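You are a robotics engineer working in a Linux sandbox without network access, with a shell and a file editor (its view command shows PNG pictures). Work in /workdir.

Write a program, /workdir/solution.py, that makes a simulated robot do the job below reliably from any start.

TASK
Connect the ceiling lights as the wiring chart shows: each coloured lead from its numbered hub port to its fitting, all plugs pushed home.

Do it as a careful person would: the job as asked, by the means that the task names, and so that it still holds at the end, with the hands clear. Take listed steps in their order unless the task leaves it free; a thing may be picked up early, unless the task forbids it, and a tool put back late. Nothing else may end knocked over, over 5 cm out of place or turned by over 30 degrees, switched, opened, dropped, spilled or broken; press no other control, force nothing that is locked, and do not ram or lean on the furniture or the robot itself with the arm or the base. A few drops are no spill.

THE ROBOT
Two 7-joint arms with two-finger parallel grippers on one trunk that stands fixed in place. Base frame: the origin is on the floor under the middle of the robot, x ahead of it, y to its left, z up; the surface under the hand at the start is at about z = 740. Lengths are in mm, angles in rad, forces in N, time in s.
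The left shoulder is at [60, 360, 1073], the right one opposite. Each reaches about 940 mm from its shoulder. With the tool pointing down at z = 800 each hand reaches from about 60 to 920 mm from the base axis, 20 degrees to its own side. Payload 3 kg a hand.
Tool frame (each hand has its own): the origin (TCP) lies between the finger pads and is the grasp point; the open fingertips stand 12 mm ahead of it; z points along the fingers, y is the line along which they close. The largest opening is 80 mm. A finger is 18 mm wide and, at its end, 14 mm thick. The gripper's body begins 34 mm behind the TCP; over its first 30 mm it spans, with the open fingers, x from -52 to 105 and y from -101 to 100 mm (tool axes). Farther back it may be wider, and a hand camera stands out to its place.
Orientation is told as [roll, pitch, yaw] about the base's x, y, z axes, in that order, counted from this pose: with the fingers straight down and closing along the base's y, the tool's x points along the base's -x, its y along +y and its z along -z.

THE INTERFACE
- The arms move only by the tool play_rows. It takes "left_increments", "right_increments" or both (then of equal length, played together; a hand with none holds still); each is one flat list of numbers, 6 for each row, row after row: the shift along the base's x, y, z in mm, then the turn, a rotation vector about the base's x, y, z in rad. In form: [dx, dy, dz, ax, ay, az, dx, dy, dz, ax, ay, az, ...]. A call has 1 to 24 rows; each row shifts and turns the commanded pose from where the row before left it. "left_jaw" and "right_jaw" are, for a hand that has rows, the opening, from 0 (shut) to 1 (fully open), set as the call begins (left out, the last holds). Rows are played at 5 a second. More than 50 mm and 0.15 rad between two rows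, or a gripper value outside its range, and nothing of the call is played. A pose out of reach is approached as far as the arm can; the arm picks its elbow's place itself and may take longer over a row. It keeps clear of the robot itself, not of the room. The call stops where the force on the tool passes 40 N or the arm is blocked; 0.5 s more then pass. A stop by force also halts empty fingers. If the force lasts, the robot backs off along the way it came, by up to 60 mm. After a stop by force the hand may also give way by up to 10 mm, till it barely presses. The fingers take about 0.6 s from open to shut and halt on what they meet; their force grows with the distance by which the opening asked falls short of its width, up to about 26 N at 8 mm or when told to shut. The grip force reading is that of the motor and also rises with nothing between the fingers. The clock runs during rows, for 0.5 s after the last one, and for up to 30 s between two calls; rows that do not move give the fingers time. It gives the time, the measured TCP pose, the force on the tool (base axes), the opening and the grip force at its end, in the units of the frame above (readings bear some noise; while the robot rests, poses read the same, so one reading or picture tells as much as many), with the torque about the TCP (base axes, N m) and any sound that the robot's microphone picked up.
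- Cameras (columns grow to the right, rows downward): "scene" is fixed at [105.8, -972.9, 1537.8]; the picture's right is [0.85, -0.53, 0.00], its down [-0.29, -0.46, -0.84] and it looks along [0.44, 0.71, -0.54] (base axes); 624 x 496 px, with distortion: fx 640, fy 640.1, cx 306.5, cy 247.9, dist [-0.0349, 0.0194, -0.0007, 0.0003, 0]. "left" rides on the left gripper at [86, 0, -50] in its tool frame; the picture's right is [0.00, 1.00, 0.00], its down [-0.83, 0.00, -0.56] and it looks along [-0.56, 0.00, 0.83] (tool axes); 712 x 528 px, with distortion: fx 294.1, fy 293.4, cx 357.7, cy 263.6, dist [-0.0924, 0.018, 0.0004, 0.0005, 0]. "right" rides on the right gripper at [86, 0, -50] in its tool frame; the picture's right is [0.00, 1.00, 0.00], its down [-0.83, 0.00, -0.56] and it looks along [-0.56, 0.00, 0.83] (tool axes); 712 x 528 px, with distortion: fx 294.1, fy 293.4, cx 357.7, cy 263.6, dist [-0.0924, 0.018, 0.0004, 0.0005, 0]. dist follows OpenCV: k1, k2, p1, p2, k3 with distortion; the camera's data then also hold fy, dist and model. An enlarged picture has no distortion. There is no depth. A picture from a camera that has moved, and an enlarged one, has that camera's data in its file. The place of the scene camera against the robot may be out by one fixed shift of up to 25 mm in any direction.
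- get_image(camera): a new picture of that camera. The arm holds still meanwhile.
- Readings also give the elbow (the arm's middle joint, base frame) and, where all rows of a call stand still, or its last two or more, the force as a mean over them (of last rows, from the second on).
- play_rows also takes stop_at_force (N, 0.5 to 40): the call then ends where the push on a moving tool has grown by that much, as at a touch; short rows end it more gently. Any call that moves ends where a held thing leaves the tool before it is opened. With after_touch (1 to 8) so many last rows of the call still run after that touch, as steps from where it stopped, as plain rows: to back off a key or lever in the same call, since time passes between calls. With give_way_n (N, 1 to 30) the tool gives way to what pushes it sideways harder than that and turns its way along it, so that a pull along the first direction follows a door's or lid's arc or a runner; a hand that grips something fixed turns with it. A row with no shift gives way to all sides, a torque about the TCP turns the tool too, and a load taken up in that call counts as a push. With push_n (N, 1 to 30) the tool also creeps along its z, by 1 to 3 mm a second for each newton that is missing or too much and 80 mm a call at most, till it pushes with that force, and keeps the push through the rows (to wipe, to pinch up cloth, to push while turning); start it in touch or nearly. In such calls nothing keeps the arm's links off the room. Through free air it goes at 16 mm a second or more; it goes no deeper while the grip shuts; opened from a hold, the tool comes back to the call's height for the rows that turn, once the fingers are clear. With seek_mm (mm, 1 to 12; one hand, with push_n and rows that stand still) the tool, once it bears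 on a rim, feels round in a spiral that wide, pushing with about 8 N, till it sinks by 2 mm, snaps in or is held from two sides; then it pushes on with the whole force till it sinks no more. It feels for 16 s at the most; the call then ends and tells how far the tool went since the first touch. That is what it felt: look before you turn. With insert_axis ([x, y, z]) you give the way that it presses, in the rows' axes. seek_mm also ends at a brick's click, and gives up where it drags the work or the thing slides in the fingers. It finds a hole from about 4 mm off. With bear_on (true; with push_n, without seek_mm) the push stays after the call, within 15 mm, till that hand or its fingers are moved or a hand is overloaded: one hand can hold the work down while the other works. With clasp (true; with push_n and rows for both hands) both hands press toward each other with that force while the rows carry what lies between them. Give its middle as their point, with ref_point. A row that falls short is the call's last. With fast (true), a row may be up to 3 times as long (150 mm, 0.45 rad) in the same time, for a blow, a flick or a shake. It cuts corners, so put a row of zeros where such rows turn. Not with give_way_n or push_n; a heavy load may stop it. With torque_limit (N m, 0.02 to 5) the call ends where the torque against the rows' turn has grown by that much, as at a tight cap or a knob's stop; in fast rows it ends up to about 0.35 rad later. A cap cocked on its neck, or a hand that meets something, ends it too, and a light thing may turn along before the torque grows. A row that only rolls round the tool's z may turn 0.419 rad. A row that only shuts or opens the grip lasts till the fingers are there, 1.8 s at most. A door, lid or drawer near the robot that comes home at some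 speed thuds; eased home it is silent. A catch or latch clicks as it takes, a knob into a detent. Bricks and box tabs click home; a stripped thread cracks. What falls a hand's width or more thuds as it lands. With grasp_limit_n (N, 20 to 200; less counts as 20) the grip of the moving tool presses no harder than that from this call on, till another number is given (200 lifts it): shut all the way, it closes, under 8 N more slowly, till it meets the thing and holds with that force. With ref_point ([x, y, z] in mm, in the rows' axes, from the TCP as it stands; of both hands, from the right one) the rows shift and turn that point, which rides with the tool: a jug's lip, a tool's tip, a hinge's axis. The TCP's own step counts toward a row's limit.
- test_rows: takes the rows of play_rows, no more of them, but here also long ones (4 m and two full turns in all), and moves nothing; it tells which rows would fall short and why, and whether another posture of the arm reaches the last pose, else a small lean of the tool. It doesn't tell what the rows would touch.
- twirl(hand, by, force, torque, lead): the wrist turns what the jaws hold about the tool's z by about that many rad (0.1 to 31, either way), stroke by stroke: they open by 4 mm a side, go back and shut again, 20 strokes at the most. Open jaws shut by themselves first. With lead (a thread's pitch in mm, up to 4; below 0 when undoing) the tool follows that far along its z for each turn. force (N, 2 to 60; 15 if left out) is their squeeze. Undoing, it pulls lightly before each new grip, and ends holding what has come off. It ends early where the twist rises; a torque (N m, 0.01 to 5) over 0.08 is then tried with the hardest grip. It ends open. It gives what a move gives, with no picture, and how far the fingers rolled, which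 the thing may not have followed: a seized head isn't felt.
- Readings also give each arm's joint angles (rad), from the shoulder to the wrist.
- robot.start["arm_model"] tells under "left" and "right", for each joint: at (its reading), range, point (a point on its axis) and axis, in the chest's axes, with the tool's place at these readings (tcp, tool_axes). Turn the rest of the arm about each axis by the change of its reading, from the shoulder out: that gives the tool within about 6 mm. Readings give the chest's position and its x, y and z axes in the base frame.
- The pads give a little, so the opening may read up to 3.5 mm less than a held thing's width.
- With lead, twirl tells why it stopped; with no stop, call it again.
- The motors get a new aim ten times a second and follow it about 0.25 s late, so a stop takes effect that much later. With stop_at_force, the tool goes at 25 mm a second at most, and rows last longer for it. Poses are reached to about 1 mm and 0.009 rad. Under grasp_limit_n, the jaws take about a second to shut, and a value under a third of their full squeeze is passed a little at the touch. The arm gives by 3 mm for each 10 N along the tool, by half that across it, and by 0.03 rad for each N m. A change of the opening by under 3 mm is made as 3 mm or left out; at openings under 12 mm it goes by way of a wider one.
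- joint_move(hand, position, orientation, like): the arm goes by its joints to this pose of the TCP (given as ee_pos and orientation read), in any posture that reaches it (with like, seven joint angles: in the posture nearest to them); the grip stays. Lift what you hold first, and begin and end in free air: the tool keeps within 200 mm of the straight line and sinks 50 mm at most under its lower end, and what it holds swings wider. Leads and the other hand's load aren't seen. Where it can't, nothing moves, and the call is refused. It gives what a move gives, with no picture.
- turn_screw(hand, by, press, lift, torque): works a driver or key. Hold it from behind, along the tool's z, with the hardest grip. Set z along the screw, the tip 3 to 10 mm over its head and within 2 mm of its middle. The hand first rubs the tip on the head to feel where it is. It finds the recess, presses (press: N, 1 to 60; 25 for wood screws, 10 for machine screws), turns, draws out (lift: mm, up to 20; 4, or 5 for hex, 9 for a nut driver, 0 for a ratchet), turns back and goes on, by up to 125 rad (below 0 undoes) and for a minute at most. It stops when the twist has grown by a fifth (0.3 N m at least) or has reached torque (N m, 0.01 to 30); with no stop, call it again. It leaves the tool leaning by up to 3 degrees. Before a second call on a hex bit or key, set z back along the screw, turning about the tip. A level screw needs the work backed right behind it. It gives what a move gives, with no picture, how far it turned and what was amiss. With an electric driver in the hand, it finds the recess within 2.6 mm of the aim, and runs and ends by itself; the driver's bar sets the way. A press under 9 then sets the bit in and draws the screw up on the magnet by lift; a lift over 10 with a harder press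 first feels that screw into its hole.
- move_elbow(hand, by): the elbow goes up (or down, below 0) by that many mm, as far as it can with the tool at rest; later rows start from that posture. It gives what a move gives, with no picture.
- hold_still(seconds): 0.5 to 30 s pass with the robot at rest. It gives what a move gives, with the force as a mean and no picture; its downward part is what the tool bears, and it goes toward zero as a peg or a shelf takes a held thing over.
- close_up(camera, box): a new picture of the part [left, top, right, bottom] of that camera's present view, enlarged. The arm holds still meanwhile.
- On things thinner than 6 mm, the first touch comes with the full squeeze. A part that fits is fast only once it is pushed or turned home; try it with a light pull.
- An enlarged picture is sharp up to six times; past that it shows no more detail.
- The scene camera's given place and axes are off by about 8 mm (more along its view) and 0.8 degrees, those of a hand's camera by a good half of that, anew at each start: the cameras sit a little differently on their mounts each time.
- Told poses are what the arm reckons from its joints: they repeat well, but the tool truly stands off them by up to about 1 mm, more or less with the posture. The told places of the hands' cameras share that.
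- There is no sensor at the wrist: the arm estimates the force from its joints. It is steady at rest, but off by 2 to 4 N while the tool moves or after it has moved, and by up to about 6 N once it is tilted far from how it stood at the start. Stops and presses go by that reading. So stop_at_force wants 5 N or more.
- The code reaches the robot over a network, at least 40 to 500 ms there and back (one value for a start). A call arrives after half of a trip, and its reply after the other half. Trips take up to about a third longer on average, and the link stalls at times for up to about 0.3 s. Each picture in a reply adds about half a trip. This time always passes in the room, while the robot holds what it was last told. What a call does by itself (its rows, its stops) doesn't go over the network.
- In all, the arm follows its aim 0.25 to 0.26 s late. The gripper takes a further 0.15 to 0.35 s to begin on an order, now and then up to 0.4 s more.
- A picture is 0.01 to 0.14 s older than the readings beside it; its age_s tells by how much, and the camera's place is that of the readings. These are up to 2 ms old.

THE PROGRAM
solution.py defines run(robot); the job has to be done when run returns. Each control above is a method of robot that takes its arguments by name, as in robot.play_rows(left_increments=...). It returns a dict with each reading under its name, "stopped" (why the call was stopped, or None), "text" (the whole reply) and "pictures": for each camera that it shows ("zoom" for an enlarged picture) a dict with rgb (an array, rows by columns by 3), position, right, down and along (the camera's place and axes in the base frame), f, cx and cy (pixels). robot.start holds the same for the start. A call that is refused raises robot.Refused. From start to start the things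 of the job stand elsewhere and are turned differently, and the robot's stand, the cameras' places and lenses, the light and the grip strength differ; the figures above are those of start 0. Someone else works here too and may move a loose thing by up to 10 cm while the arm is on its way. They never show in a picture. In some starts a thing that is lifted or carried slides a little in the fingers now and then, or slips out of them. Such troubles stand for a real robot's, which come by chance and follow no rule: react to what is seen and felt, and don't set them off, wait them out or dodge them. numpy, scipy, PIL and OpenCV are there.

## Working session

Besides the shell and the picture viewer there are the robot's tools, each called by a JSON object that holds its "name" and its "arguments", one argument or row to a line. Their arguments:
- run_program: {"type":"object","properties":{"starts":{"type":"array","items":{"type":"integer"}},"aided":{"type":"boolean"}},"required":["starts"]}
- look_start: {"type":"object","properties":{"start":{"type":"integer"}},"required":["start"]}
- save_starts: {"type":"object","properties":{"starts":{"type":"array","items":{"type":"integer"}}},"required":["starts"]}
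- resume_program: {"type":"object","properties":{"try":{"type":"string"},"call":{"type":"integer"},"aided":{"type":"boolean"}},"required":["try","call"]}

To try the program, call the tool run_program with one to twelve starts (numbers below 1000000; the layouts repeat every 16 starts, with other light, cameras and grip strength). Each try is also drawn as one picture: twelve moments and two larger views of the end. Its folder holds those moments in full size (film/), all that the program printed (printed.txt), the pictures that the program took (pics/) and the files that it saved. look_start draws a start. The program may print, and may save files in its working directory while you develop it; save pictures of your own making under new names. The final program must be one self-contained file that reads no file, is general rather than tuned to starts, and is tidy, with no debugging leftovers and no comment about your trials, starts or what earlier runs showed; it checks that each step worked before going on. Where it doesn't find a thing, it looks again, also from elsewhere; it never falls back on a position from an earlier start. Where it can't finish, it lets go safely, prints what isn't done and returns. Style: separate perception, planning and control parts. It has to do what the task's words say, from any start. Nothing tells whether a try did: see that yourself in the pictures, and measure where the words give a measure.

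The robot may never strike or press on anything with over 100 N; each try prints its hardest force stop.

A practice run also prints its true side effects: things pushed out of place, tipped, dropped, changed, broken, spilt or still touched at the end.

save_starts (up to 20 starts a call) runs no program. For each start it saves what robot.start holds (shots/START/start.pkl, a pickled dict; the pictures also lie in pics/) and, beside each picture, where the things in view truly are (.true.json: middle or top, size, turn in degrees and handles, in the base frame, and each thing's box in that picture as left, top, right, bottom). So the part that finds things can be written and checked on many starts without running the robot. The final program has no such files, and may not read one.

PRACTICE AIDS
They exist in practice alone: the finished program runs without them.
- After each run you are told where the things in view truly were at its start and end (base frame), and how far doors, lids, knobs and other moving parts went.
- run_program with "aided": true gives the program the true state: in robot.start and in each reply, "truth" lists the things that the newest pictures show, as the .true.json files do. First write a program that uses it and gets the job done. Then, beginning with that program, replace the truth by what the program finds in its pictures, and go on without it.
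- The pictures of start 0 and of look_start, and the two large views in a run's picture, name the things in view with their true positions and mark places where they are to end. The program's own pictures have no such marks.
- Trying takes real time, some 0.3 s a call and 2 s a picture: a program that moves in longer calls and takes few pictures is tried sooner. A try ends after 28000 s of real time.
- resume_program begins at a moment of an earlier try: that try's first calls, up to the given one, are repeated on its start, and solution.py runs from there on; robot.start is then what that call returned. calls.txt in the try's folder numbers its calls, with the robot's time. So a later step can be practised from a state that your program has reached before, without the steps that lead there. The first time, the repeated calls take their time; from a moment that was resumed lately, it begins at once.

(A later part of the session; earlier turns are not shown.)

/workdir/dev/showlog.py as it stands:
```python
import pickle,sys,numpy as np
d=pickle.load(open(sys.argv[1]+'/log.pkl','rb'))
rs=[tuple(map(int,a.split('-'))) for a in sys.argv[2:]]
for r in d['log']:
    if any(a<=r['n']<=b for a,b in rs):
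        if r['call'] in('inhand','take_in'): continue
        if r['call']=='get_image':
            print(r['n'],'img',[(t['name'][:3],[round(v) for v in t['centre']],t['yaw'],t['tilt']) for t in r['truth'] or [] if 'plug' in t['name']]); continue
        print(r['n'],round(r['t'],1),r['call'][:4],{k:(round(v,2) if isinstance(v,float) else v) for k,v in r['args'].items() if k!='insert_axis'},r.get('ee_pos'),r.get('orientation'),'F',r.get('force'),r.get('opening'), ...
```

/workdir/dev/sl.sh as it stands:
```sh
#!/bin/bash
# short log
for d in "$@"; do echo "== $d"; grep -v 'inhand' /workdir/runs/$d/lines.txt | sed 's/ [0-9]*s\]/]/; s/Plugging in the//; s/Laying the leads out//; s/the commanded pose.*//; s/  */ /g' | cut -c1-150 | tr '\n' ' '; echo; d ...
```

{"name": "run_program", "arguments": {
  "starts": [209,215,218,217,212,221,208,210],
  "aided": true
}}

```text
start 209: the program ran to its end; ended at 1132 s after 460 calls; force stops 0; side effects: none; picture: runs/041_start209/film.png
truly, at the start (base frame, mm): white lead middle [677.0, -289.0, 744.0]; white plug middle [694.0, -136.0, 749.0], turned 31.0 degrees; white plug middle [645.0, -166.0, 749.0], turned 32.0 degrees; red lead middle [843.0, -299.0, 785.0]; red plug middle [716.0, -315.0, 749.0], turned 109.0 degrees; red plug middle [735.0, -369.0, 749.0], turned 109.0 degrees; blue lead middle [842.0, 385.0, 744.0]; blue plug middle [716.0, 363.0, 749.0], turned 89.0 degrees; blue plug middle [715.0, 305.0, 749.0], turned 89.0 degrees; black lead middle [705.0, 142.0, 744.0]; black plug middle [678.0, -10.0, 749.0], turned -179.0 degrees; black plug middle [736.0, -9.0, 749.0], turned -179.0 degrees
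truly, at the end (base frame, mm): white lead middle [626.0, 175.0, 755.0]; white plug middle [761.0, 78.0, 770.0], turned -90.0 degrees; white plug middle [761.0, 182.0, 770.0], turned -90.0 degrees; red lead middle [641.0, 160.0, 783.0]; red plug middle [761.0, 26.0, 770.0], turned -90.0 degrees; red plug middle [761.0, 297.0, 770.0], turned -90.0 degrees; blue lead middle [638.0, -178.0, 760.0]; blue plug middle [761.0, -297.0, 771.0], turned -91.0 degrees; blue plug middle [761.0, -26.0, 770.0], turned -90.0 degrees; black lead middle [612.0, -127.0, 753.0]; black plug middle [761.0, -182.0, 771.0], turned -90.0 degrees; black plug middle [761.0, -78.0, 770.0], turned -90.0 degrees
cpu 152 seated 8 troubles 1 ALL HOME

start 215: the program ran to its end; ended at 935 s after 431 calls; force stops 0; side effects: none; picture: runs/041_start215/film.png
truly, at the start (base frame, mm): white lead middle [618.0, -297.0, 744.0]; white plug middle [667.0, -151.0, 749.0], turned -8.0 degrees; white plug middle [610.0, -143.0, 749.0], turned -8.0 degrees; red lead middle [780.0, -379.0, 744.0]; red plug middle [716.0, -250.0, 749.0], turned 85.0 degrees; red plug middle [711.0, -308.0, 749.0], turned 85.0 degrees; blue lead middle [783.0, 407.0, 744.0]; blue plug middle [644.0, 471.0, 749.0], turned 75.0 degrees; blue plug middle [629.0, 415.0, 749.0], turned 75.0 degrees; black lead middle [712.0, 164.0, 744.0]; black plug middle [639.0, 29.0, 749.0], turned 162.0 degrees; black plug middle [694.0, 11.0, 749.0], turned 162.0 degrees
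truly, at the end (base frame, mm): white lead middle [612.0, 127.0, 753.0]; white plug middle [761.0, 78.0, 770.0], turned -90.0 degrees; white plug middle [761.0, 182.0, 770.0], turned -90.0 degrees; red lead middle [643.0, 192.0, 759.0]; red plug middle [761.0, 26.0, 770.0], turned -90.0 degrees; red plug middle [761.0, 297.0, 770.0], turned -89.0 degrees; blue lead middle [628.0, -173.0, 756.0]; blue plug middle [761.0, -297.0, 770.0], turned -91.0 degrees; blue plug middle [761.0, -26.0, 770.0], turned -89.0 degrees; black lead middle [634.0, -175.0, 752.0]; black plug middle [761.0, -182.0, 770.0], turned -90.0 degrees; black plug middle [761.0, -78.0, 770.0], turned -90.0 degrees
cpu 142 seated 8 troubles 0 ALL HOME

start 218: the program ran to its end; ended at 970 s after 447 calls; force stops 0; side effects: none; picture: runs/041_start218/film.png
truly, at the start (base frame, mm): white lead middle [667.0, -258.0, 744.0]; white plug middle [727.0, -114.0, 749.0], turned -7.0 degrees; white plug middle [670.0, -107.0, 749.0], turned -7.0 degrees; red lead middle [798.0, -471.0, 744.0]; red plug middle [675.0, -380.0, 749.0], turned 64.0 degrees; red plug middle [650.0, -432.0, 749.0], turned 64.0 degrees; blue lead middle [799.0, 382.0, 745.0]; blue plug middle [711.0, 316.0, 749.0], turned 97.0 degrees; blue plug middle [718.0, 258.0, 749.0], turned 97.0 degrees; black lead middle [663.0, 251.0, 744.0]; black plug middle [611.0, 134.0, 749.0], turned 141.0 degrees; black plug middle [656.0, 97.0, 749.0], turned 141.0 degrees
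truly, at the end (base frame, mm): white lead middle [614.0, 149.0, 753.0]; white plug middle [761.0, 78.0, 770.0], turned -90.0 degrees; white plug middle [761.0, 182.0, 770.0], turned -90.0 degrees; red lead middle [626.0, 162.0, 758.0]; red plug middle [761.0, 26.0, 770.0], turned -90.0 degrees; red plug middle [761.0, 297.0, 770.0], turned -90.0 degrees; blue lead middle [641.0, -187.0, 761.0]; blue plug middle [761.0, -296.0, 770.0], turned -91.0 degrees; blue plug middle [761.0, -26.0, 771.0], turned -90.0 degrees; black lead middle [626.0, -176.0, 754.0]; black plug middle [761.0, -182.0, 770.0], turned -90.0 degrees; black plug middle [761.0, -78.0, 770.0], turned -90.0 degrees
cpu 155 seated 8 troubles 0 ALL HOME

start 217: the program ran to its end; ended at 1003 s after 435 calls; force stops 0; side effects: none; picture: runs/041_start217/film.png
truly, at the start (base frame, mm): white lead middle [660.0, -302.0, 744.0]; white plug middle [668.0, -144.0, 749.0], turned 21.0 degrees; white plug middle [614.0, -165.0, 749.0], turned 21.0 degrees; red lead middle [846.0, -401.0, 744.0]; red plug middle [726.0, -308.0, 749.0], turned 77.0 degrees; red plug middle [716.0, -365.0, 749.0], turned 79.0 degrees; blue lead middle [795.0, 373.0, 744.0]; blue plug middle [674.0, 417.0, 749.0], turned 55.0 degrees; blue plug middle [640.0, 370.0, 749.0], turned 55.0 degrees; black lead middle [621.0, 253.0, 744.0]; black plug middle [669.0, 107.0, 749.0], turned -151.0 degrees; black plug middle [720.0, 135.0, 749.0], turned -151.0 degrees
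truly, at the end (base frame, mm): white lead middle [618.0, 162.0, 755.0]; white plug middle [761.0, 78.0, 770.0], turned -90.0 degrees; white plug middle [761.0, 182.0, 770.0], turned -90.0 degrees; red lead middle [634.0, 175.0, 757.0]; red plug middle [761.0, 26.0, 769.0], turned -90.0 degrees; red plug middle [761.0, 297.0, 770.0], turned -90.0 degrees; blue lead middle [631.0, -174.0, 757.0]; blue plug middle [761.0, -297.0, 770.0], turned -90.0 degrees; blue plug middle [761.0, -26.0, 770.0], turned -90.0 degrees; black lead middle [612.0, -127.0, 753.0]; black plug middle [761.0, -182.0, 770.0], turned -90.0 degrees; black plug middle [761.0, -78.0, 770.0], turned -90.0 degrees
cpu 138 seated 8 troubles 1 ALL HOME

start 212: the program ran to its end; ended at 934 s after 456 calls; force stops 0; side effects: none; picture: runs/041_start212/film.png
truly, at the start (base frame, mm): white lead middle [733.0, -232.0, 744.0]; white plug middle [721.0, -75.0, 749.0], turned 24.0 degrees; white plug middle [668.0, -99.0, 749.0], turned 24.0 degrees; red lead middle [786.0, -589.0, 744.0]; red plug middle [684.0, -474.0, 749.0], turned 52.0 degrees; red plug middle [649.0, -520.0, 749.0], turned 52.0 degrees; blue lead middle [843.0, 335.0, 744.0]; blue plug middle [731.0, 436.0, 749.0], turned 54.0 degrees; blue plug middle [697.0, 389.0, 749.0], turned 54.0 degrees; black lead middle [679.0, 218.0, 744.0]; black plug middle [681.0, 64.0, 749.0], turned -168.0 degrees; black plug middle [738.0, 76.0, 749.0], turned -168.0 degrees
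truly, at the end (base frame, mm): white lead middle [615.0, 105.0, 754.0]; white plug middle [761.0, 28.0, 770.0], turned -90.0 degrees; white plug middle [761.0, 132.0, 770.0], turned -90.0 degrees; red lead middle [626.0, 112.0, 757.0]; red plug middle [761.0, -24.0, 769.0], turned -90.0 degrees; red plug middle [761.0, 247.0, 770.0], turned -90.0 degrees; blue lead middle [627.0, -214.0, 758.0]; blue plug middle [761.0, -347.0, 770.0], turned -90.0 degrees; blue plug middle [761.0, -76.0, 770.0], turned -90.0 degrees; black lead middle [612.0, -179.0, 754.0]; black plug middle [761.0, -232.0, 770.0], turned -90.0 degrees; black plug middle [761.0, -128.0, 770.0], turned -90.0 degrees
cpu 146 seated 8 troubles 2 ALL HOME

start 221: the program ran to its end; ended at 863 s after 413 calls; force stops 0; side effects: none; picture: runs/041_start221/film.png
truly, at the start (base frame, mm): white lead middle [695.0, -292.0, 744.0]; white plug middle [647.0, -145.0, 749.0], turned 29.0 degrees; white plug middle [596.0, -173.0, 749.0], turned 29.0 degrees; red lead middle [801.0, -554.0, 744.0]; red plug middle [656.0, -504.0, 749.0], turned 82.0 degrees; red plug middle [648.0, -561.0, 749.0], turned 82.0 degrees; blue lead middle [803.0, 355.0, 744.0]; blue plug middle [649.0, 347.0, 749.0], turned 104.0 degrees; blue plug middle [663.0, 290.0, 749.0], turned 104.0 degrees; black lead middle [652.0, 184.0, 744.0]; black plug middle [648.0, 36.0, 749.0], turned -170.0 degrees; black plug middle [705.0, 46.0, 749.0], turned -170.0 degrees
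truly, at the end (base frame, mm): white lead middle [612.0, 28.0, 754.0]; white plug middle [761.0, -22.0, 770.0], turned -90.0 degrees; white plug middle [761.0, 82.0, 770.0], turned -90.0 degrees; red lead middle [626.0, 61.0, 759.0]; red plug middle [761.0, -74.0, 770.0], turned -90.0 degrees; red plug middle [761.0, 197.0, 771.0], turned -90.0 degrees; blue lead middle [626.0, -261.0, 757.0]; blue plug middle [761.0, -397.0, 770.0], turned -90.0 degrees; blue plug middle [761.0, -126.0, 770.0], turned -89.0 degrees; black lead middle [617.0, -240.0, 752.0]; black plug middle [761.0, -282.0, 770.0], turned -90.0 degrees; black plug middle [761.0, -178.0, 770.0], turned -90.0 degrees
cpu 121 seated 8 troubles 0 ALL HOME

start 208: the program ran to its end; ended at 968 s after 472 calls; force stops 0; side effects: none; picture: runs/041_start208/film.png
truly, at the start (base frame, mm): white lead middle [679.0, -192.0, 744.0]; white plug middle [631.0, -46.0, 749.0], turned 29.0 degrees; white plug middle [580.0, -74.0, 749.0], turned 29.0 degrees; red lead middle [788.0, -453.0, 744.0]; red plug middle [647.0, -392.0, 749.0], turned 77.0 degrees; red plug middle [634.0, -449.0, 749.0], turned 77.0 degrees; blue lead middle [750.0, 412.0, 744.0]; blue plug middle [597.0, 415.0, 749.0], turned 100.0 degrees; blue plug middle [607.0, 358.0, 750.0], turned 100.0 degrees; black lead middle [586.0, 275.0, 744.0]; black plug middle [637.0, 130.0, 749.0], turned -149.0 degrees; black plug middle [687.0, 159.0, 749.0], turned -149.0 degrees
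truly, at the end (base frame, mm): white lead middle [612.0, 127.0, 753.0]; white plug middle [761.0, 78.0, 770.0], turned -90.0 degrees; white plug middle [761.0, 182.0, 770.0], turned -90.0 degrees; red lead middle [626.0, 161.0, 758.0]; red plug middle [761.0, 26.0, 770.0], turned -90.0 degrees; red plug middle [761.0, 297.0, 770.0], turned -89.0 degrees; blue lead middle [627.0, -161.0, 758.0]; blue plug middle [761.0, -297.0, 770.0], turned -90.0 degrees; blue plug middle [761.0, -26.0, 770.0], turned -90.0 degrees; black lead middle [612.0, -134.0, 754.0]; black plug middle [761.0, -182.0, 770.0], turned -90.0 degrees; black plug middle [761.0, -78.0, 770.0], turned -90.0 degrees
cpu 162 seated 8 troubles 0 ALL HOME

start 210: the program ran to its end; ended at 868 s after 415 calls; force stops 0; side effects: none; picture: runs/041_start210/film.png
truly, at the start (base frame, mm): white lead middle [550.0, -200.0, 743.0]; white plug middle [644.0, -78.0, 749.0], turned -27.0 degrees; white plug middle [592.0, -52.0, 749.0], turned -27.0 degrees; red lead middle [831.0, -429.0, 744.0]; red plug middle [678.0, -410.0, 749.0], turned 93.0 degrees; red plug middle [682.0, -467.0, 749.0], turned 93.0 degrees; blue lead middle [743.0, 433.0, 744.0]; blue plug middle [590.0, 434.0, 749.0], turned 100.0 degrees; blue plug middle [600.0, 377.0, 749.0], turned 101.0 degrees; black lead middle [649.0, 291.0, 744.0]; black plug middle [633.0, 140.0, 749.0], turned -162.0 degrees; black plug middle [688.0, 158.0, 749.0], turned -162.0 degrees
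truly, at the end (base frame, mm): white lead middle [612.0, 138.0, 754.0]; white plug middle [761.0, 78.0, 770.0], turned -91.0 degrees; white plug middle [761.0, 182.0, 770.0], turned -90.0 degrees; red lead middle [625.0, 163.0, 758.0]; red plug middle [760.0, 27.0, 770.0], turned -92.0 degrees; red plug middle [761.0, 297.0, 770.0], turned -90.0 degrees; blue lead middle [627.0, -160.0, 757.0]; blue plug middle [761.0, -297.0, 770.0], turned -90.0 degrees; blue plug middle [761.0, -26.0, 770.0], turned -90.0 degrees; black lead middle [621.0, -101.0, 753.0]; black plug middle [761.0, -182.0, 770.0], turned -90.0 degrees; black plug middle [761.0, -78.0, 770.0], turned -90.0 degrees
cpu 129 seated 8 troubles 0 ALL HOME
```

```bash
cd /workdir; for r in runs/041_*; do echo "== $r"; grep -E ': |NOSNAP|UNWIND|REACH|PRESS' $r/lines.txt | cut -c1-140; grep ' gap ' $r/lines.txt | sed 's/.*gap//' | tr '\n' '|'; echo; done
```

```text
== runs/041_start208
 7.0 st -1.9 snap| 6.5 st -1.6 snap| 5.6 st 0.1 snap| 11.6 sk 0.1 snap| 8.3 st -1.8 snap| 9.5 sk -1.8 snap| 8.7 st -0.2 snap| 10.2 sk 0.5 snap|
== runs/041_start209
[293 762s] Plugging in the black lead: the right arm was stopped in row 4 (right hand): the held thing left the tool; the commanded pose is 
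 9.5 sk -2.0 snap| 4.3 st -1.4 snap| 12.1 sk 0.7 snap| 11.8 sk 0.1 snap| 11.8 sk -1.5 snap| 6.2 st -1.8 snap| 7.8 st -0.0 snap| 11.3 sk -0.1 snap|
== runs/041_start210
 10.0 sk -0.9 snap| 6.4 st -1.4 snap| 10.6 sk -0.7 snap| 7.9 st -0.7 snap| 10.8 sk 0.7 snap| 7.9 st -1.2 snap| 6.7 st -1.3 snap| 10.7 sk -0.2 snap|
== runs/041_start212
[221 500s] Plugging in the white lead: the left arm was stopped in row 4 (left hand): the held thing left the tool; the commanded pose is no
[326 705s] Plugging in the red lead: neither arm can make the move
 11.6 sk -1.8 snap| 4.5 st -1.6 snap| 9.0 sk -0.6 snap| 11.0 sk -0.0 snap| 12.6 sk 3.6 st -0.4 snap| 9.9 sk -1.2 snap| 11.7 sk -0.3 snap| 11.5 sk 0.0 snap|
== runs/041_start215
 12.7 sk -0.7 snap| 12.4 sk -1.0 snap| 7.7 st -0.9 snap| 10.4 sk -0.6 snap| 6.5 st -1.0 snap| 9.5 sk -1.2 snap| 10.9 sk -0.6 snap| 11.1 sk -0.3 snap|
== runs/041_start217
[156 383s]    REACH row 4 (row 4 joint 5, 6 at its end (1 is at the shoulder); short by 1.0 mm and 0.087 rad)
[156 383s] Laying out the red lead: the right arm cannot get there
[158 386s] UNWIND
 9.2 sk -1.8 snap| 9.8 sk -1.5 snap| 11.5 sk -0.8 snap| 7.6 st -0.5 snap| 6.9 st -1.9 snap| 9.2 sk -1.7 snap| 5.2 st -0.6 snap| 10.8 sk -1.6 snap|
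== runs/041_start218
 4.4 st -1.3 snap| 4.9 st -1.3 snap| 7.0 st -1.3 snap| 9.9 sk -1.4 snap| 5.0 st -0.8 snap| 4.8 st -1.1 snap| 9.8 sk -1.2 snap| 9.3 sk -1.1 snap|
== runs/041_start221
 9.8 sk -1.4 snap| 10.1 sk -0.9 snap| 8.9 st -1.0 snap| 7.0 st -1.3 snap| 6.9 st -1.3 snap| 11.5 sk 0.1 snap| 10.3 sk -1.0 snap| 10.2 sk -1.8 snap|
```

{"name": "run_program", "arguments": {
  "starts": [211,213,214,216,219,220,222,223],
  "aided": true
}}

```text
start 211: the program ran to its end; ended at 903 s after 425 calls; force stops 0; side effects: none; picture: runs/042_start211/film.png
truly, at the start (base frame, mm): white lead middle [690.0, -203.0, 744.0]; white plug middle [679.0, -49.0, 749.0], turned 15.0 degrees; white plug middle [623.0, -64.0, 749.0], turned 15.0 degrees; red lead middle [807.0, -378.0, 744.0]; red plug middle [651.0, -394.0, 749.0], turned 124.0 degrees; red plug middle [683.0, -442.0, 749.0], turned 124.0 degrees; blue lead middle [822.0, 483.0, 744.0]; blue plug middle [668.0, 476.0, 749.0], turned 103.0 degrees; blue plug middle [682.0, 420.0, 749.0], turned 103.0 degrees; black lead middle [569.0, 189.0, 744.0]; black plug middle [597.0, 37.0, 749.0], turned -159.0 degrees; black plug middle [651.0, 59.0, 749.0], turned -159.0 degrees
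truly, at the end (base frame, mm): white lead middle [612.0, 127.0, 754.0]; white plug middle [761.0, 78.0, 770.0], turned -90.0 degrees; white plug middle [761.0, 182.0, 770.0], turned -90.0 degrees; red lead middle [629.0, 173.0, 758.0]; red plug middle [761.0, 26.0, 770.0], turned -90.0 degrees; red plug middle [761.0, 297.0, 770.0], turned -89.0 degrees; blue lead middle [628.0, -174.0, 756.0]; blue plug middle [761.0, -297.0, 770.0], turned -90.0 degrees; blue plug middle [761.0, -27.0, 770.0], turned -88.0 degrees; black lead middle [634.0, -176.0, 752.0]; black plug middle [761.0, -182.0, 770.0], turned -90.0 degrees; black plug middle [761.0, -78.0, 770.0], turned -90.0 degrees
cpu 145 seated 8 troubles 1 ALL HOME

start 213: the program ran to its end; ended at 837 s after 408 calls; force stops 0; side effects: none; picture: runs/042_start213/film.png
truly, at the start (base frame, mm): white lead middle [654.0, -312.0, 744.0]; white plug middle [698.0, -162.0, 749.0], turned 0.0 degrees; white plug middle [640.0, -163.0, 749.0], turned 0.0 degrees; red lead middle [815.0, -484.0, 744.0]; red plug middle [672.0, -429.0, 749.0], turned 80.0 degrees; red plug middle [661.0, -486.0, 749.0], turned 80.0 degrees; blue lead middle [741.0, 472.0, 744.0]; blue plug middle [591.0, 439.0, 749.0], turned 113.0 degrees; blue plug middle [614.0, 385.0, 749.0], turned 113.0 degrees; black lead middle [642.0, 285.0, 744.0]; black plug middle [639.0, 134.0, 749.0], turned -164.0 degrees; black plug middle [694.0, 151.0, 749.0], turned -164.0 degrees
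truly, at the end (base frame, mm): white lead middle [613.0, 139.0, 753.0]; white plug middle [761.0, 78.0, 770.0], turned -90.0 degrees; white plug middle [761.0, 182.0, 770.0], turned -90.0 degrees; red lead middle [626.0, 161.0, 758.0]; red plug middle [761.0, 26.0, 770.0], turned -90.0 degrees; red plug middle [761.0, 297.0, 770.0], turned -90.0 degrees; blue lead middle [627.0, -160.0, 758.0]; blue plug middle [761.0, -297.0, 770.0], turned -90.0 degrees; blue plug middle [761.0, -26.0, 770.0], turned -90.0 degrees; black lead middle [617.0, -118.0, 753.0]; black plug middle [761.0, -182.0, 770.0], turned -90.0 degrees; black plug middle [761.0, -78.0, 770.0], turned -90.0 degrees
cpu 136 seated 8 troubles 0 ALL HOME

start 214: the program ran to its end; ended at 922 s after 414 calls; force stops 0; side effects: none; picture: runs/042_start214/film.png
truly, at the start (base frame, mm): white lead middle [648.0, -290.0, 744.0]; white plug middle [675.0, -139.0, 749.0], turned 1.0 degrees; white plug middle [617.0, -139.0, 749.0], turned 1.0 degrees; red lead middle [795.0, -510.0, 744.0]; red plug middle [653.0, -453.0, 749.0], turned 79.0 degrees; red plug middle [641.0, -510.0, 749.0], turned 79.0 degrees; blue lead middle [754.0, 327.0, 744.0]; blue plug middle [621.0, 364.0, 749.0], turned 67.0 degrees; blue plug middle [598.0, 311.0, 749.0], turned 67.0 degrees; black lead middle [596.0, 133.0, 744.0]; black plug middle [639.0, -15.0, 749.0], turned -153.0 degrees; black plug middle [691.0, 11.0, 749.0], turned -153.0 degrees
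truly, at the end (base frame, mm): white lead middle [612.0, 77.0, 754.0]; white plug middle [761.0, 28.0, 770.0], turned -90.0 degrees; white plug middle [761.0, 132.0, 770.0], turned -90.0 degrees; red lead middle [626.0, 112.0, 759.0]; red plug middle [761.0, -24.0, 770.0], turned -91.0 degrees; red plug middle [761.0, 247.0, 771.0], turned -90.0 degrees; blue lead middle [629.0, -222.0, 758.0]; blue plug middle [761.0, -347.0, 770.0], turned -90.0 degrees; blue plug middle [761.0, -76.0, 770.0], turned -90.0 degrees; black lead middle [612.0, -177.0, 754.0]; black plug middle [761.0, -232.0, 770.0], turned -90.0 degrees; black plug middle [761.0, -128.0, 770.0], turned -90.0 degrees
cpu 148 seated 8 troubles 0 ALL HOME

start 216: the program ran to its end; ended at 942 s after 437 calls; force stops 0; side effects: none; picture: runs/042_start216/film.png
truly, at the start (base frame, mm): white lead middle [649.0, -277.0, 744.0]; white plug middle [730.0, -146.0, 749.0], turned -21.0 degrees; white plug middle [676.0, -125.0, 749.0], turned -21.0 degrees; red lead middle [816.0, -422.0, 744.0]; red plug middle [664.0, -401.0, 749.0], turned 93.0 degrees; red plug middle [667.0, -459.0, 749.0], turned 93.0 degrees; blue lead middle [825.0, 431.0, 744.0]; blue plug middle [673.0, 418.0, 749.0], turned 106.0 degrees; blue plug middle [688.0, 362.0, 749.0], turned 106.0 degrees; black lead middle [589.0, 256.0, 744.0]; black plug middle [660.0, 119.0, 749.0], turned -142.0 degrees; black plug middle [706.0, 155.0, 749.0], turned -142.0 degrees
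truly, at the end (base frame, mm): white lead middle [612.0, 127.0, 753.0]; white plug middle [761.0, 78.0, 770.0], turned -90.0 degrees; white plug middle [761.0, 182.0, 770.0], turned -90.0 degrees; red lead middle [626.0, 161.0, 758.0]; red plug middle [761.0, 26.0, 770.0], turned -90.0 degrees; red plug middle [761.0, 297.0, 770.0], turned -90.0 degrees; blue lead middle [628.0, -173.0, 756.0]; blue plug middle [761.0, -297.0, 770.0], turned -90.0 degrees; blue plug middle [761.0, -26.0, 770.0], turned -90.0 degrees; black lead middle [634.0, -175.0, 752.0]; black plug middle [761.0, -182.0, 770.0], turned -90.0 degrees; black plug middle [761.0, -78.0, 770.0], turned -90.0 degrees
cpu 156 seated 8 troubles 0 ALL HOME

start 219: the program ran to its end; ended at 1027 s after 435 calls; force stops 0; side effects: none; picture: runs/042_start219/film.png
truly, at the start (base frame, mm): white lead middle [708.0, -300.0, 744.0]; white plug middle [664.0, -152.0, 749.0], turned 27.0 degrees; white plug middle [613.0, -179.0, 749.0], turned 27.0 degrees; red lead middle [744.0, -567.0, 744.0]; red plug middle [626.0, -468.0, 749.0], turned 61.0 degrees; red plug middle [597.0, -518.0, 749.0], turned 61.0 degrees; blue lead middle [837.0, 400.0, 744.0]; blue plug middle [684.0, 401.0, 749.0], turned 100.0 degrees; blue plug middle [694.0, 344.0, 749.0], turned 100.0 degrees; black lead middle [687.0, 241.0, 744.0]; black plug middle [685.0, 107.0, 749.0], turned 169.0 degrees; black plug middle [742.0, 96.0, 749.0], turned 169.0 degrees
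truly, at the end (base frame, mm): white lead middle [612.0, 77.0, 753.0]; white plug middle [761.0, 28.0, 770.0], turned -90.0 degrees; white plug middle [761.0, 132.0, 770.0], turned -90.0 degrees; red lead middle [626.0, 111.0, 758.0]; red plug middle [761.0, -24.0, 770.0], turned -90.0 degrees; red plug middle [761.0, 247.0, 770.0], turned -90.0 degrees; blue lead middle [627.0, -211.0, 757.0]; blue plug middle [761.0, -347.0, 770.0], turned -90.0 degrees; blue plug middle [761.0, -76.0, 770.0], turned -90.0 degrees; black lead middle [626.0, -224.0, 755.0]; black plug middle [761.0, -232.0, 770.0], turned -90.0 degrees; black plug middle [761.0, -128.0, 770.0], turned -90.0 degrees
cpu 148 seated 8 troubles 0 ALL HOME

start 220: the program ran to its end; ended at 871 s after 423 calls; force stops 0; side effects: none; picture: runs/042_start220/film.png
truly, at the start (base frame, mm): white lead middle [608.0, -251.0, 744.0]; white plug middle [707.0, -133.0, 749.0], turned -29.0 degrees; white plug middle [656.0, -104.0, 749.0], turned -29.0 degrees; red lead middle [797.0, -463.0, 744.0]; red plug middle [643.0, -465.0, 749.0], turned 102.0 degrees; red plug middle [655.0, -522.0, 749.0], turned 102.0 degrees; blue lead middle [743.0, 339.0, 744.0]; blue plug middle [596.0, 373.0, 749.0], turned 83.0 degrees; blue plug middle [590.0, 315.0, 749.0], turned 83.0 degrees; black lead middle [627.0, 185.0, 744.0]; black plug middle [691.0, 45.0, 749.0], turned -145.0 degrees; black plug middle [738.0, 78.0, 749.0], turned -145.0 degrees
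truly, at the end (base frame, mm): white lead middle [612.0, 87.0, 753.0]; white plug middle [761.0, 28.0, 770.0], turned -90.0 degrees; white plug middle [761.0, 132.0, 770.0], turned -90.0 degrees; red lead middle [626.0, 111.0, 758.0]; red plug middle [761.0, -24.0, 770.0], turned -90.0 degrees; red plug middle [761.0, 247.0, 770.0], turned -90.0 degrees; blue lead middle [629.0, -223.0, 756.0]; blue plug middle [761.0, -347.0, 770.0], turned -90.0 degrees; blue plug middle [761.0, -76.0, 770.0], turned -90.0 degrees; black lead middle [634.0, -225.0, 752.0]; black plug middle [761.0, -232.0, 770.0], turned -90.0 degrees; black plug middle [761.0, -128.0, 770.0], turned -90.0 degrees
cpu 136 seated 8 troubles 0 ALL HOME

start 222: the program ran to its end; ended at 918 s after 431 calls; force stops 0; side effects: none; picture: runs/042_start222/film.png
truly, at the start (base frame, mm): white lead middle [592.0, -211.0, 744.0]; white plug middle [696.0, -97.0, 749.0], turned -31.0 degrees; white plug middle [646.0, -66.0, 749.0], turned -31.0 degrees; red lead middle [788.0, -397.0, 744.0]; red plug middle [635.0, -371.0, 749.0], turned 94.0 degrees; red plug middle [639.0, -428.0, 749.0], turned 94.0 degrees; blue lead middle [732.0, 457.0, 744.0]; blue plug middle [585.0, 412.0, 749.0], turned 118.0 degrees; blue plug middle [613.0, 360.0, 749.0], turned 118.0 degrees; black lead middle [662.0, 174.0, 744.0]; black plug middle [648.0, 21.0, 749.0], turned -174.0 degrees; black plug middle [706.0, 26.0, 749.0], turned -174.0 degrees
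truly, at the end (base frame, mm): white lead middle [612.0, 126.0, 754.0]; white plug middle [761.0, 78.0, 770.0], turned -90.0 degrees; white plug middle [761.0, 182.0, 770.0], turned -90.0 degrees; red lead middle [626.0, 164.0, 759.0]; red plug middle [761.0, 26.0, 771.0], turned -91.0 degrees; red plug middle [761.0, 297.0, 770.0], turned -90.0 degrees; blue lead middle [628.0, -172.0, 756.0]; blue plug middle [761.0, -297.0, 770.0], turned -90.0 degrees; blue plug middle [761.0, -26.0, 770.0], turned -90.0 degrees; black lead middle [634.0, -175.0, 752.0]; black plug middle [761.0, -182.0, 770.0], turned -90.0 degrees; black plug middle [761.0, -78.0, 770.0], turned -90.0 degrees
cpu 146 seated 8 troubles 1 ALL HOME

start 223: the program ran to its end; ended at 873 s after 404 calls; force stops 0; side effects: none; picture: runs/042_start223/film.png
truly, at the start (base frame, mm): white lead middle [749.0, -217.0, 744.0]; white plug middle [744.0, -60.0, 749.0], turned 37.0 degrees; white plug middle [698.0, -96.0, 749.0], turned 38.0 degrees; red lead middle [844.0, -371.0, 744.0]; red plug middle [691.0, -407.0, 749.0], turned 128.0 degrees; red plug middle [727.0, -453.0, 749.0], turned 128.0 degrees; blue lead middle [812.0, 375.0, 744.0]; blue plug middle [684.0, 428.0, 749.0], turned 60.0 degrees; blue plug middle [655.0, 378.0, 749.0], turned 60.0 degrees; black lead middle [640.0, 262.0, 744.0]; black plug middle [592.0, 117.0, 749.0], turned 175.0 degrees; black plug middle [650.0, 112.0, 749.0], turned 175.0 degrees
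truly, at the end (base frame, mm): white lead middle [636.0, 183.0, 759.0]; white plug middle [761.0, 78.0, 770.0], turned -90.0 degrees; white plug middle [761.0, 182.0, 770.0], turned -89.0 degrees; red lead middle [631.0, 185.0, 774.0]; red plug middle [761.0, 27.0, 770.0], turned -91.0 degrees; red plug middle [761.0, 297.0, 770.0], turned -90.0 degrees; blue lead middle [630.0, -173.0, 758.0]; blue plug middle [761.0, -297.0, 770.0], turned -90.0 degrees; blue plug middle [761.0, -26.0, 770.0], turned -90.0 degrees; black lead middle [614.0, -122.0, 753.0]; black plug middle [761.0, -182.0, 770.0], turned -90.0 degrees; black plug middle [761.0, -78.0, 770.0], turned -90.0 degrees
cpu 128 seated 8 troubles 0 ALL HOME
```

```bash
cd /workdir; for r in runs/042_*; do echo "== $r"; grep -E ': |NOSNAP|UNWIND|REACH|PRESS' $r/lines.txt | cut -c1-170; grep ' gap ' $r/lines.txt | sed 's/.*gap//' | tr '\n' '|'; echo; done; dev/sl.sh 041_start212 041_start209 | sed 's/\[[0-9]*\] !! [^)]*)//g'
```

```text
== runs/042_start211
[364 793s] Plugging in the blue lead: the right arm was stopped in row 5 (right hand): the held thing left the tool; the commanded pose is now the measured one
[366 797s] UNWIND
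 6.2 st -1.9 snap| 11.4 sk -1.6 snap| 13.4 sk 0.4 snap| 13.6 sk 0.4 snap| 11.6 sk -1.8 snap| 10.4 sk -0.9 snap| 13.8 sk 0.8 snap| 8.9 st -0.2 snap|
== runs/042_start213
 6.6 st -1.4 snap| 9.2 sk -1.3 snap| 10.0 sk 0.5 snap| 8.6 st 0.2 snap| 6.8 st -0.9 snap| 6.7 st -1.1 snap| 13.3 sk -0.0 snap| 11.9 sk 0.6 snap|
== runs/042_start214
 10.9 sk -0.0 snap| 8.0 st -0.1 snap| 10.4 sk -0.6 snap| 9.9 sk -1.1 snap| 11.1 sk -0.1 snap| 11.4 sk -0.2 snap| 6.4 st -1.5 snap| 7.6 st -2.0 snap|
== runs/042_start216
 10.0 sk -1.5 snap| 6.2 st -1.9 snap| 5.3 st -0.2 snap| 7.3 st -0.2 snap| 7.3 st -1.3 snap| 7.4 st -2.4 snap| 6.8 st -0.9 snap| 9.0 st 0.4 snap|
== runs/042_start219
 6.0 st -1.6 snap| 7.3 st -1.3 snap| 11.0 sk -0.3 snap| 11.3 sk -0.1 snap| 6.9 st -0.7 snap| 5.8 st -1.5 snap| 8.2 st -1.2 snap| 8.4 st -0.0 snap|
== runs/042_start220
 7.0 st -0.7 snap| 7.1 st -0.5 snap| 10.5 sk -1.5 snap| 10.2 sk -1.9 snap| 5.6 st 0.2 snap| 8.8 st 0.0 snap| 7.5 st -1.7 snap| 9.5 sk -1.4 snap|
== runs/042_start222
[369 807s] Plugging in the blue lead: the right arm was stopped in row 5 (right hand): the held thing left the tool; the commanded pose is now the measured one
[371 810s] UNWIND
 10.8 sk -2.5 snap| 10.0 sk -1.5 snap| 9.9 sk 0.4 snap| 8.3 st -0.7 snap| 9.2 sk -1.8 snap| 6.0 st -1.2 snap| 8.5 st 0.3 snap| 5.9 st -0.3 snap|
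== runs/042_start223
 7.4 st -0.6 snap| 9.9 sk -1.4 snap| 3.7 st -1.8 snap| 9.9 sk -1.0 snap| 11.2 sk 0.1 snap| 7.3 st -1.1 snap| 9.2 sk -2.0 snap| 6.5 st -1.2 snap|
== 041_start212
[36] slide black [679.5, 70.3, 770.6, 0.0, 0.0] [-37. 3.] [45] slide black [736.5, 82.4, 773.6, -3.1, -0.6] [-61. -2.] [56] carry black x2 [663.1, 75.7, 756.6, 1.6, -0.0] [ -18. -318.] [74] slide white [672.2, -103.4, 770.6, 0.0, 0.0] [-18. 5.] [83] slide white [730.4, -77.3, 770.6, 0.0, 0.0] [-42. -7.] [92] carry white x2 [669.3, -91.8, 758.5, -4.2, -0.2] [-22. 234.] [113] slide red [651.5, -528.2, 770.6, -0.5, 0.0] [17. 21.] [122] carry red x2 [681.2, -490.9, 756.6, 2.4, 0.0] [-36. 358.] [140] carry red x2 [646.0, -131.1, 756.6, -3.1, -0.0] [ -1. 439.] [159] slide blue [702.3, 386.1, 770.6, 1.0, 0.0] [16. 21.] [168] carry blue x2 [727.3, 418.6, 756.6, -0.7, -0.0] [ -82. -386.] [186] carry blue x2 [644.6, 33.3, 756.6, 0.0, 0.0] [ 1. -441.] [203] slide white [646.7, 123.7, 770.6, 0.0, 0.0] [ 0. -26.] [213] insert white port 1 [637.2, 105.7, 759.3, -3.2, -0.4] [108. -78.] [221] white lead: the left arm was stopped in row 4 (left hand): the held thing left the tool;  [225] insert white port 1 [640.1, 102.0, 759.3, -3.2, -0.4] [106. -74.] [238] gap 11.6 sk -1.8 snap [244] insert white the white downlight [677.9, 169.3, 759.3, -2.5, -0.4] [ 68. -37.] [257] gap 4.5 st -1.6 snap [265] slide black [649.2, -219.9, 770.6, 0.0, 0.0] [-0. 26.] [274] insert black port 4 [641.7, -201.0, 759.3, 3.2, -0.4] [104. 73.] [287] gap 9.0 sk -0.6 snap [293] insert black the black downlight [663.3, -269.0, 759.3, 2.6, -0.4] [83. 38.] [306] gap 11.0 sk -0.0 snap [313] slide red [646.4, 287.0, 770.6, -1.6, 0.0] [ -0. -26.] [322] insert red port 2 [637.6, 266.7, 759.3, -3.2, -0.4] [ 108. -291.] [326] red lead: neither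 arm can make the move [329] slide red [646.0, 266.1, 770.6, 0.0, 0.0] [ -1. -26.] [338] insert red port 2 [637.1, 241.8, 759.3, -3.2, -0.4] [ 109. -266.] [363] gap 12.6 sk 3.6 st -0.4 snap [371] insert red the exit sign [634.5, 278.8, 759.3, -2.2, -0.4] [111. -32.] [384] gap 9.9 sk -1.2 snap [391] slide blue [645.4, -385.5, 770.6, 0.0, 0.0] [-0. 26.] [400] insert blue port 3 [638.0, -368.7, 759.3, 3.2, -0.4] [108. 293.] [413] gap 11.7 sk -0.3 snap [419] insert blue the presence sensor [645.5, -337.8, 759.3, 2.1, -0.4] [101. -8.] [431] gap 11.5 sk 0.0 snap [437] check the presence sensor -1.6 [439] check the black downlight -2.1 [441] check port 4 -2.3 [443] check port 3 -1.7 [445] check port 2 -0.8 [447] check port 1 -1.4 [450] check the white downlight 0.3 [452] check the exit sign -0.1 [456] All leads are connected. [456] ALL HOME 
== 041_start209
[35] slide black [677.4, -1.3, 770.0, 0.0, 0.0] [-36. 0.] [45] slide black [742.1, -2.4, 770.0, 0.0, 0.0] [-61. -1.] [55] carry black x2 [660.1, -1.4, 756.0, -1.7, 0.0] [-15. -26.] [73] slide white [703.4, -135.7, 770.0, 0.0, 0.0] [-23. -14.] [82] carry white x2 [661.8, -160.1, 757.8, -4.1, -0.2] [-15. 353.] [102] carry black x2 [647.1, -26.5, 756.0, -0.0, 0.0] [ -3. -165.] [122] slide blue [726.6, 298.5, 772.1, 0.0, 0.3] [ 1. 26.] [134] slide red [728.0, -310.2, 772.1, 0.0, 0.3] [-15. -13.]  [143] slide red [743.6, -370.6, 773.0, -1.6, -0.6] [-18. 13.]  [152] carry red x2 [715.1, -339.3, 758.8, 3.5, -0.5] [-67. 257.] [171] carry blue x2 [721.6, 351.9, 758.8, -3.1, -0.5] [ -73. -269.]  [189] carry red x2 [643.8, -82.0, 758.5, -3.1, -0.0] [ 1. 440.] [207] carry blue x2 [647.2, 82.3, 756.0, 0.0, 0.0] [ -3. -439.]  [225] slide white [649.3, 170.9, 770.0, 0.0, 0.0] [ 2. -26.]  [234] insert white port 1 [642.0, 153.8, 758.7, -3.2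, -0.4] [103. -76.] [247] gap 9.5 sk -2.0 snap  [253] insert white the white downlight [701.4, 193.5, 758.7, -2.4, -0.4] [ 37. -11.] [266] gap 4.3 st -1.4 snap [274] slide black [645.0, -170.1, 770.0, 0.0, 0.0] [-0. 26.] [283] insert black port 4 [637.2, -151.2, 758.7, 3.2, -0.4] [108. 74.] [293] black lead: the right arm was stopped in row 4 (right hand): the held thing left the tool;  [297] insert black port 4 [653.5, -137.0, 758.7, 3.2, -0.4] [92. 60.] [310] gap 12.1 sk 0.7 snap [315] insert black the black downlight [659.2, -221.1, 758.7, 2.6, -0.4] [86. 40.] [327] gap 11.8 sk 0.1 snap  [334] slide red [646.6, 337.5, 770.0, 0.0, 0.0] [ 3. -26.]  [343] insert red port 2 [635.3, 313.8, 761.9, -3.0, -0.2] [ 110. -288.] [357] gap 11.8 sk -1.5 snap [363] insert red the exit sign [630.5, 316.8, 758.7, -2.0, -0.4] [115. -20.] [375] gap 6.2 st -1.8 snap [383] slide blue [647.9, -335.8, 770.0, 0.0, 0.0] [ 0. 26.] [392] slide blue [644.9, -367.0, 770.0, 0.0, 0.0] [ 0. -14.] [401] insert blue port 3 [639.7, -317.8, 758.7, 3.2, -0.4] [105. 292.] [415] gap 7.8 st -0.0 snap [422] insert blue the presence sensor [683.9, -298.5, 758.7, 2.3, -0.4] [61. 3.] [435] gap 11.3 sk -0.1 snap [441] check the presence sensor -2.4 [443] check the black downlight -2.2 [445] check port 4 -2.1 [447] check port 3 -1.7 [449] check port 2 0.1 [452] check port 1 -1.1 [454] check the white downlight -0.9 [456] check the exit sign -0.8 [460] All leads are connected. [460] ALL HOME 
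```

View /workdir/runs/042_start223/film.png

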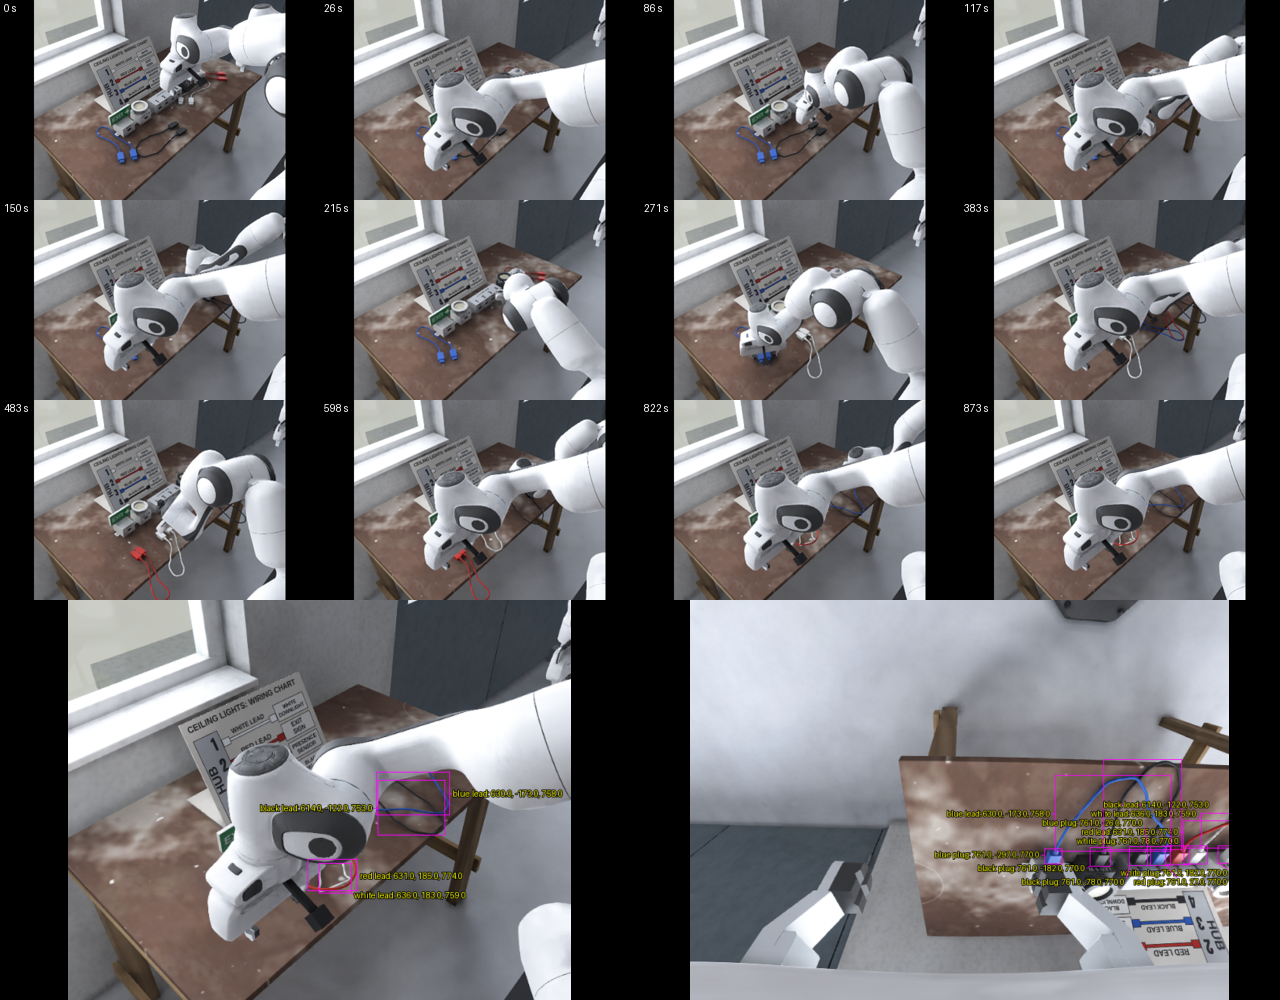

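```bash
cd /workdir; grep -B3 -A3 'left the tool' runs/042_start211/lines.txt | cut -c1-130; python dev/showlog.py runs/042_start211 355-368 | cut -c1-220;  grep -B3 -A3 'left the tool' runs/042_start222/lines.txt | cut -c1-130; python dev/showlog.py runs/042_start222 364-372 | cut -c1-220
```

```text
[340 748s]    gap 10.4 sk -0.9 snap
[347 761s] slide blue [643.8, -336.4, 769.2, 0.0, 0.0] [-0. 26.]
[356 777s] insert blue port 3 [635.9, -317.9, 757.9, 3.2, -0.4] [110. 292.]
[364 793s] Plugging in the blue lead: the right arm was stopped in row 5 (right hand): the held thing left the tool; the commanded
[366 797s] UNWIND
[369 804s] insert blue port 3 [637.7, -318.7, 757.9, 3.1, -0.4] [108. 293.]
[379 825s]    inhand fit ([0.4, 0.0, 0.0], 0) 1.77 true ([1.4, -0.3, 1.0], 0)
355 776.8 play {'right_jaw': 1.0} [630.3, -356.5, 893.7] [-0.005, 0.098, -0.004] F [-0.9, 0.2, -1.4] 79.8 0.0   
356 img [('whi', [761, 78, 770], -90.0, 90), ('whi', [761, 182, 770], -90.0, 90), ('red', [761, 26, 770], -90.0, 90), ('red', [761, 297, 770], -89.0, 89), ('blu', [650, -372, 749], -88.0, 90), ('blu', [649, -318, 749], -
357 776.8 test {} None None F None None None   
358 784.5 play {'right_jaw': 1.0} [634.7, -326.5, 882.1] [0.0, 0.384, 2.545] F [-0.2, 1.8, -0.1] 79.8 0.0   
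359 786.5 play {'right_jaw': 1.0} [636.1, -319.0, 832.3] [-0.002, 0.455, -3.106] F [0.2, 0.5, -0.7] 79.8 0.1   
360 img [('whi', [761, 78, 770], -90.0, 90), ('whi', [761, 182, 770], -90.0, 90), ('red', [761, 297, 770], -89.0, 89), ('blu', [650, -372, 749], -88.0, 90), ('blu', [649, -318, 749], -88.0, 90), ('bla', [761, -182, 770],
361 788.6 play {'right_jaw': np.float64(0.49)} [633.0, -319.7, 796.4] [0.002, 0.445, -3.107] F [-0.7, 1.4, 0.1] 38.6 0.0   
362 791.1 play {'stop_at_force': 9} [633.4, -319.7, 758.5] [-0.002, 0.456, -3.11] F [-0.6, 1.7, -0.9] 38.6 0.1   
363 792.1 play {'right_jaw': 0.0} [633.4, -319.4, 758.6] [-0.002, 0.454, -3.11] F [-0.6, 1.8, -0.8] 27.3 36.0   
364 793.4 play {} [632.9, -319.3, 820.7] [-0.002, 0.454, -3.109] F [-0.1, 1.6, -0.8] 0.0 28.3 stopped in row 5 (right hand): the held thing left the tool; the commanded pose is now the measured one  
365 794.6 play {} [632.6, -319.6, 878.2] [-0.001, 0.452, -3.109] F [0.2, 1.0, -1.4] 0.0 28.2   
366 796.7 play {} [552.8, -320.1, 958.7] [-0.004, 0.456, -3.11] F [-0.6, 0.9, -0.8] 0.0 28.4   
367 801.5 join {'hand': 'right', 'position': [450.0, -520.0, 1049.1836075658312], 'orientation': [0.0, 0.0, 0.0], 'like': [0.148, 0.082, 0.079, 2.133, -0.009, 0.927, 0.23]} [449.8, -519.9, 1049.8] [0.0, -0.002, -0.003] F
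368 803.9 play {'right_jaw': 1.0} [635.4, -356.8, 893.8] [-0.002, 0.105, 0.703] F [-1.5, 0.8, 0.5] 80.0 0.1   
[344 758s]    gap 6.0 st -1.2 snap
[352 773s] slide blue [641.6, -337.8, 770.1, 0.0, 0.0] [-0. 26.]
[361 789s] insert blue port 3 [634.0, -319.4, 758.8, 3.2, -0.4] [112. 293.]
[369 807s] Plugging in the blue lead: the right arm was stopped in row 5 (right hand): the held thing left the tool; the commanded
[371 810s] UNWIND
[374 818s] insert blue port 3 [637.2, -316.7, 758.8, 3.2, -0.4] [108. 291.]
[384 839s]    inhand fit ([0.2, 0.0, 0.0], 0) 1.74 true ([1.9, -0.7, -0.2], 0)
364 799.2 play {'right_jaw': 1.0} [633.2, -318.2, 834.7] [-0.002, 0.451, -3.088] F [-1.0, 1.7, 0.7] 80.1 0.0   
365 img [('whi', [761, 78, 770], -90.0, 90), ('whi', [761, 182, 770], -90.0, 89), ('red', [761, 26, 771], -91.0, 89), ('red', [761, 297, 770], -90.0, 90), ('blu', [657, -372, 749], -88.0, 90), ('blu', [648, -318, 749], -
366 801.4 play {'right_jaw': np.float64(0.49)} [632.3, -318.8, 796.3] [0.0, 0.445, -3.11] F [-2.4, 1.2, 0.3] 39.2 0.0   
367 804.0 play {'stop_at_force': 9} [632.4, -318.3, 758.8] [-0.005, 0.45, -3.117] F [-2.9, 0.4, -0.8] 39.2 0.2   
368 805.3 play {'right_jaw': 0.0} [632.5, -318.4, 758.8] [-0.004, 0.45, -3.117] F [-2.7, 0.2, -0.7] 27.5 27.0   
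369 807.0 play {} [632.6, -317.4, 817.3] [0.0, 0.454, -3.117] F [-0.5, 0.0, 0.9] 0.0 20.2 stopped in row 5 (right hand): the held thing left the tool; the commanded pose is now the measured one  
370 808.4 play {} [632.3, -317.6, 879.9] [0.0, 0.454, -3.117] F [-0.8, -0.3, 0.3] 0.0 20.8   
371 810.5 play {} [553.1, -317.8, 959.7] [-0.002, 0.455, -3.119] F [-0.4, -1.1, -1.4] 0.0 20.1   
372 815.2 join {'hand': 'right', 'position': [450.0, -520.0, 1050.0696053790207], 'orientation': [0.0, 0.0, 0.0], 'like': [0.072, -0.173, 0.08, 2.34, 0.016, 0.974, 0.141]} [450.1, -520.1, 1049.8] [0.002, 0.0, -0.002] F [
```

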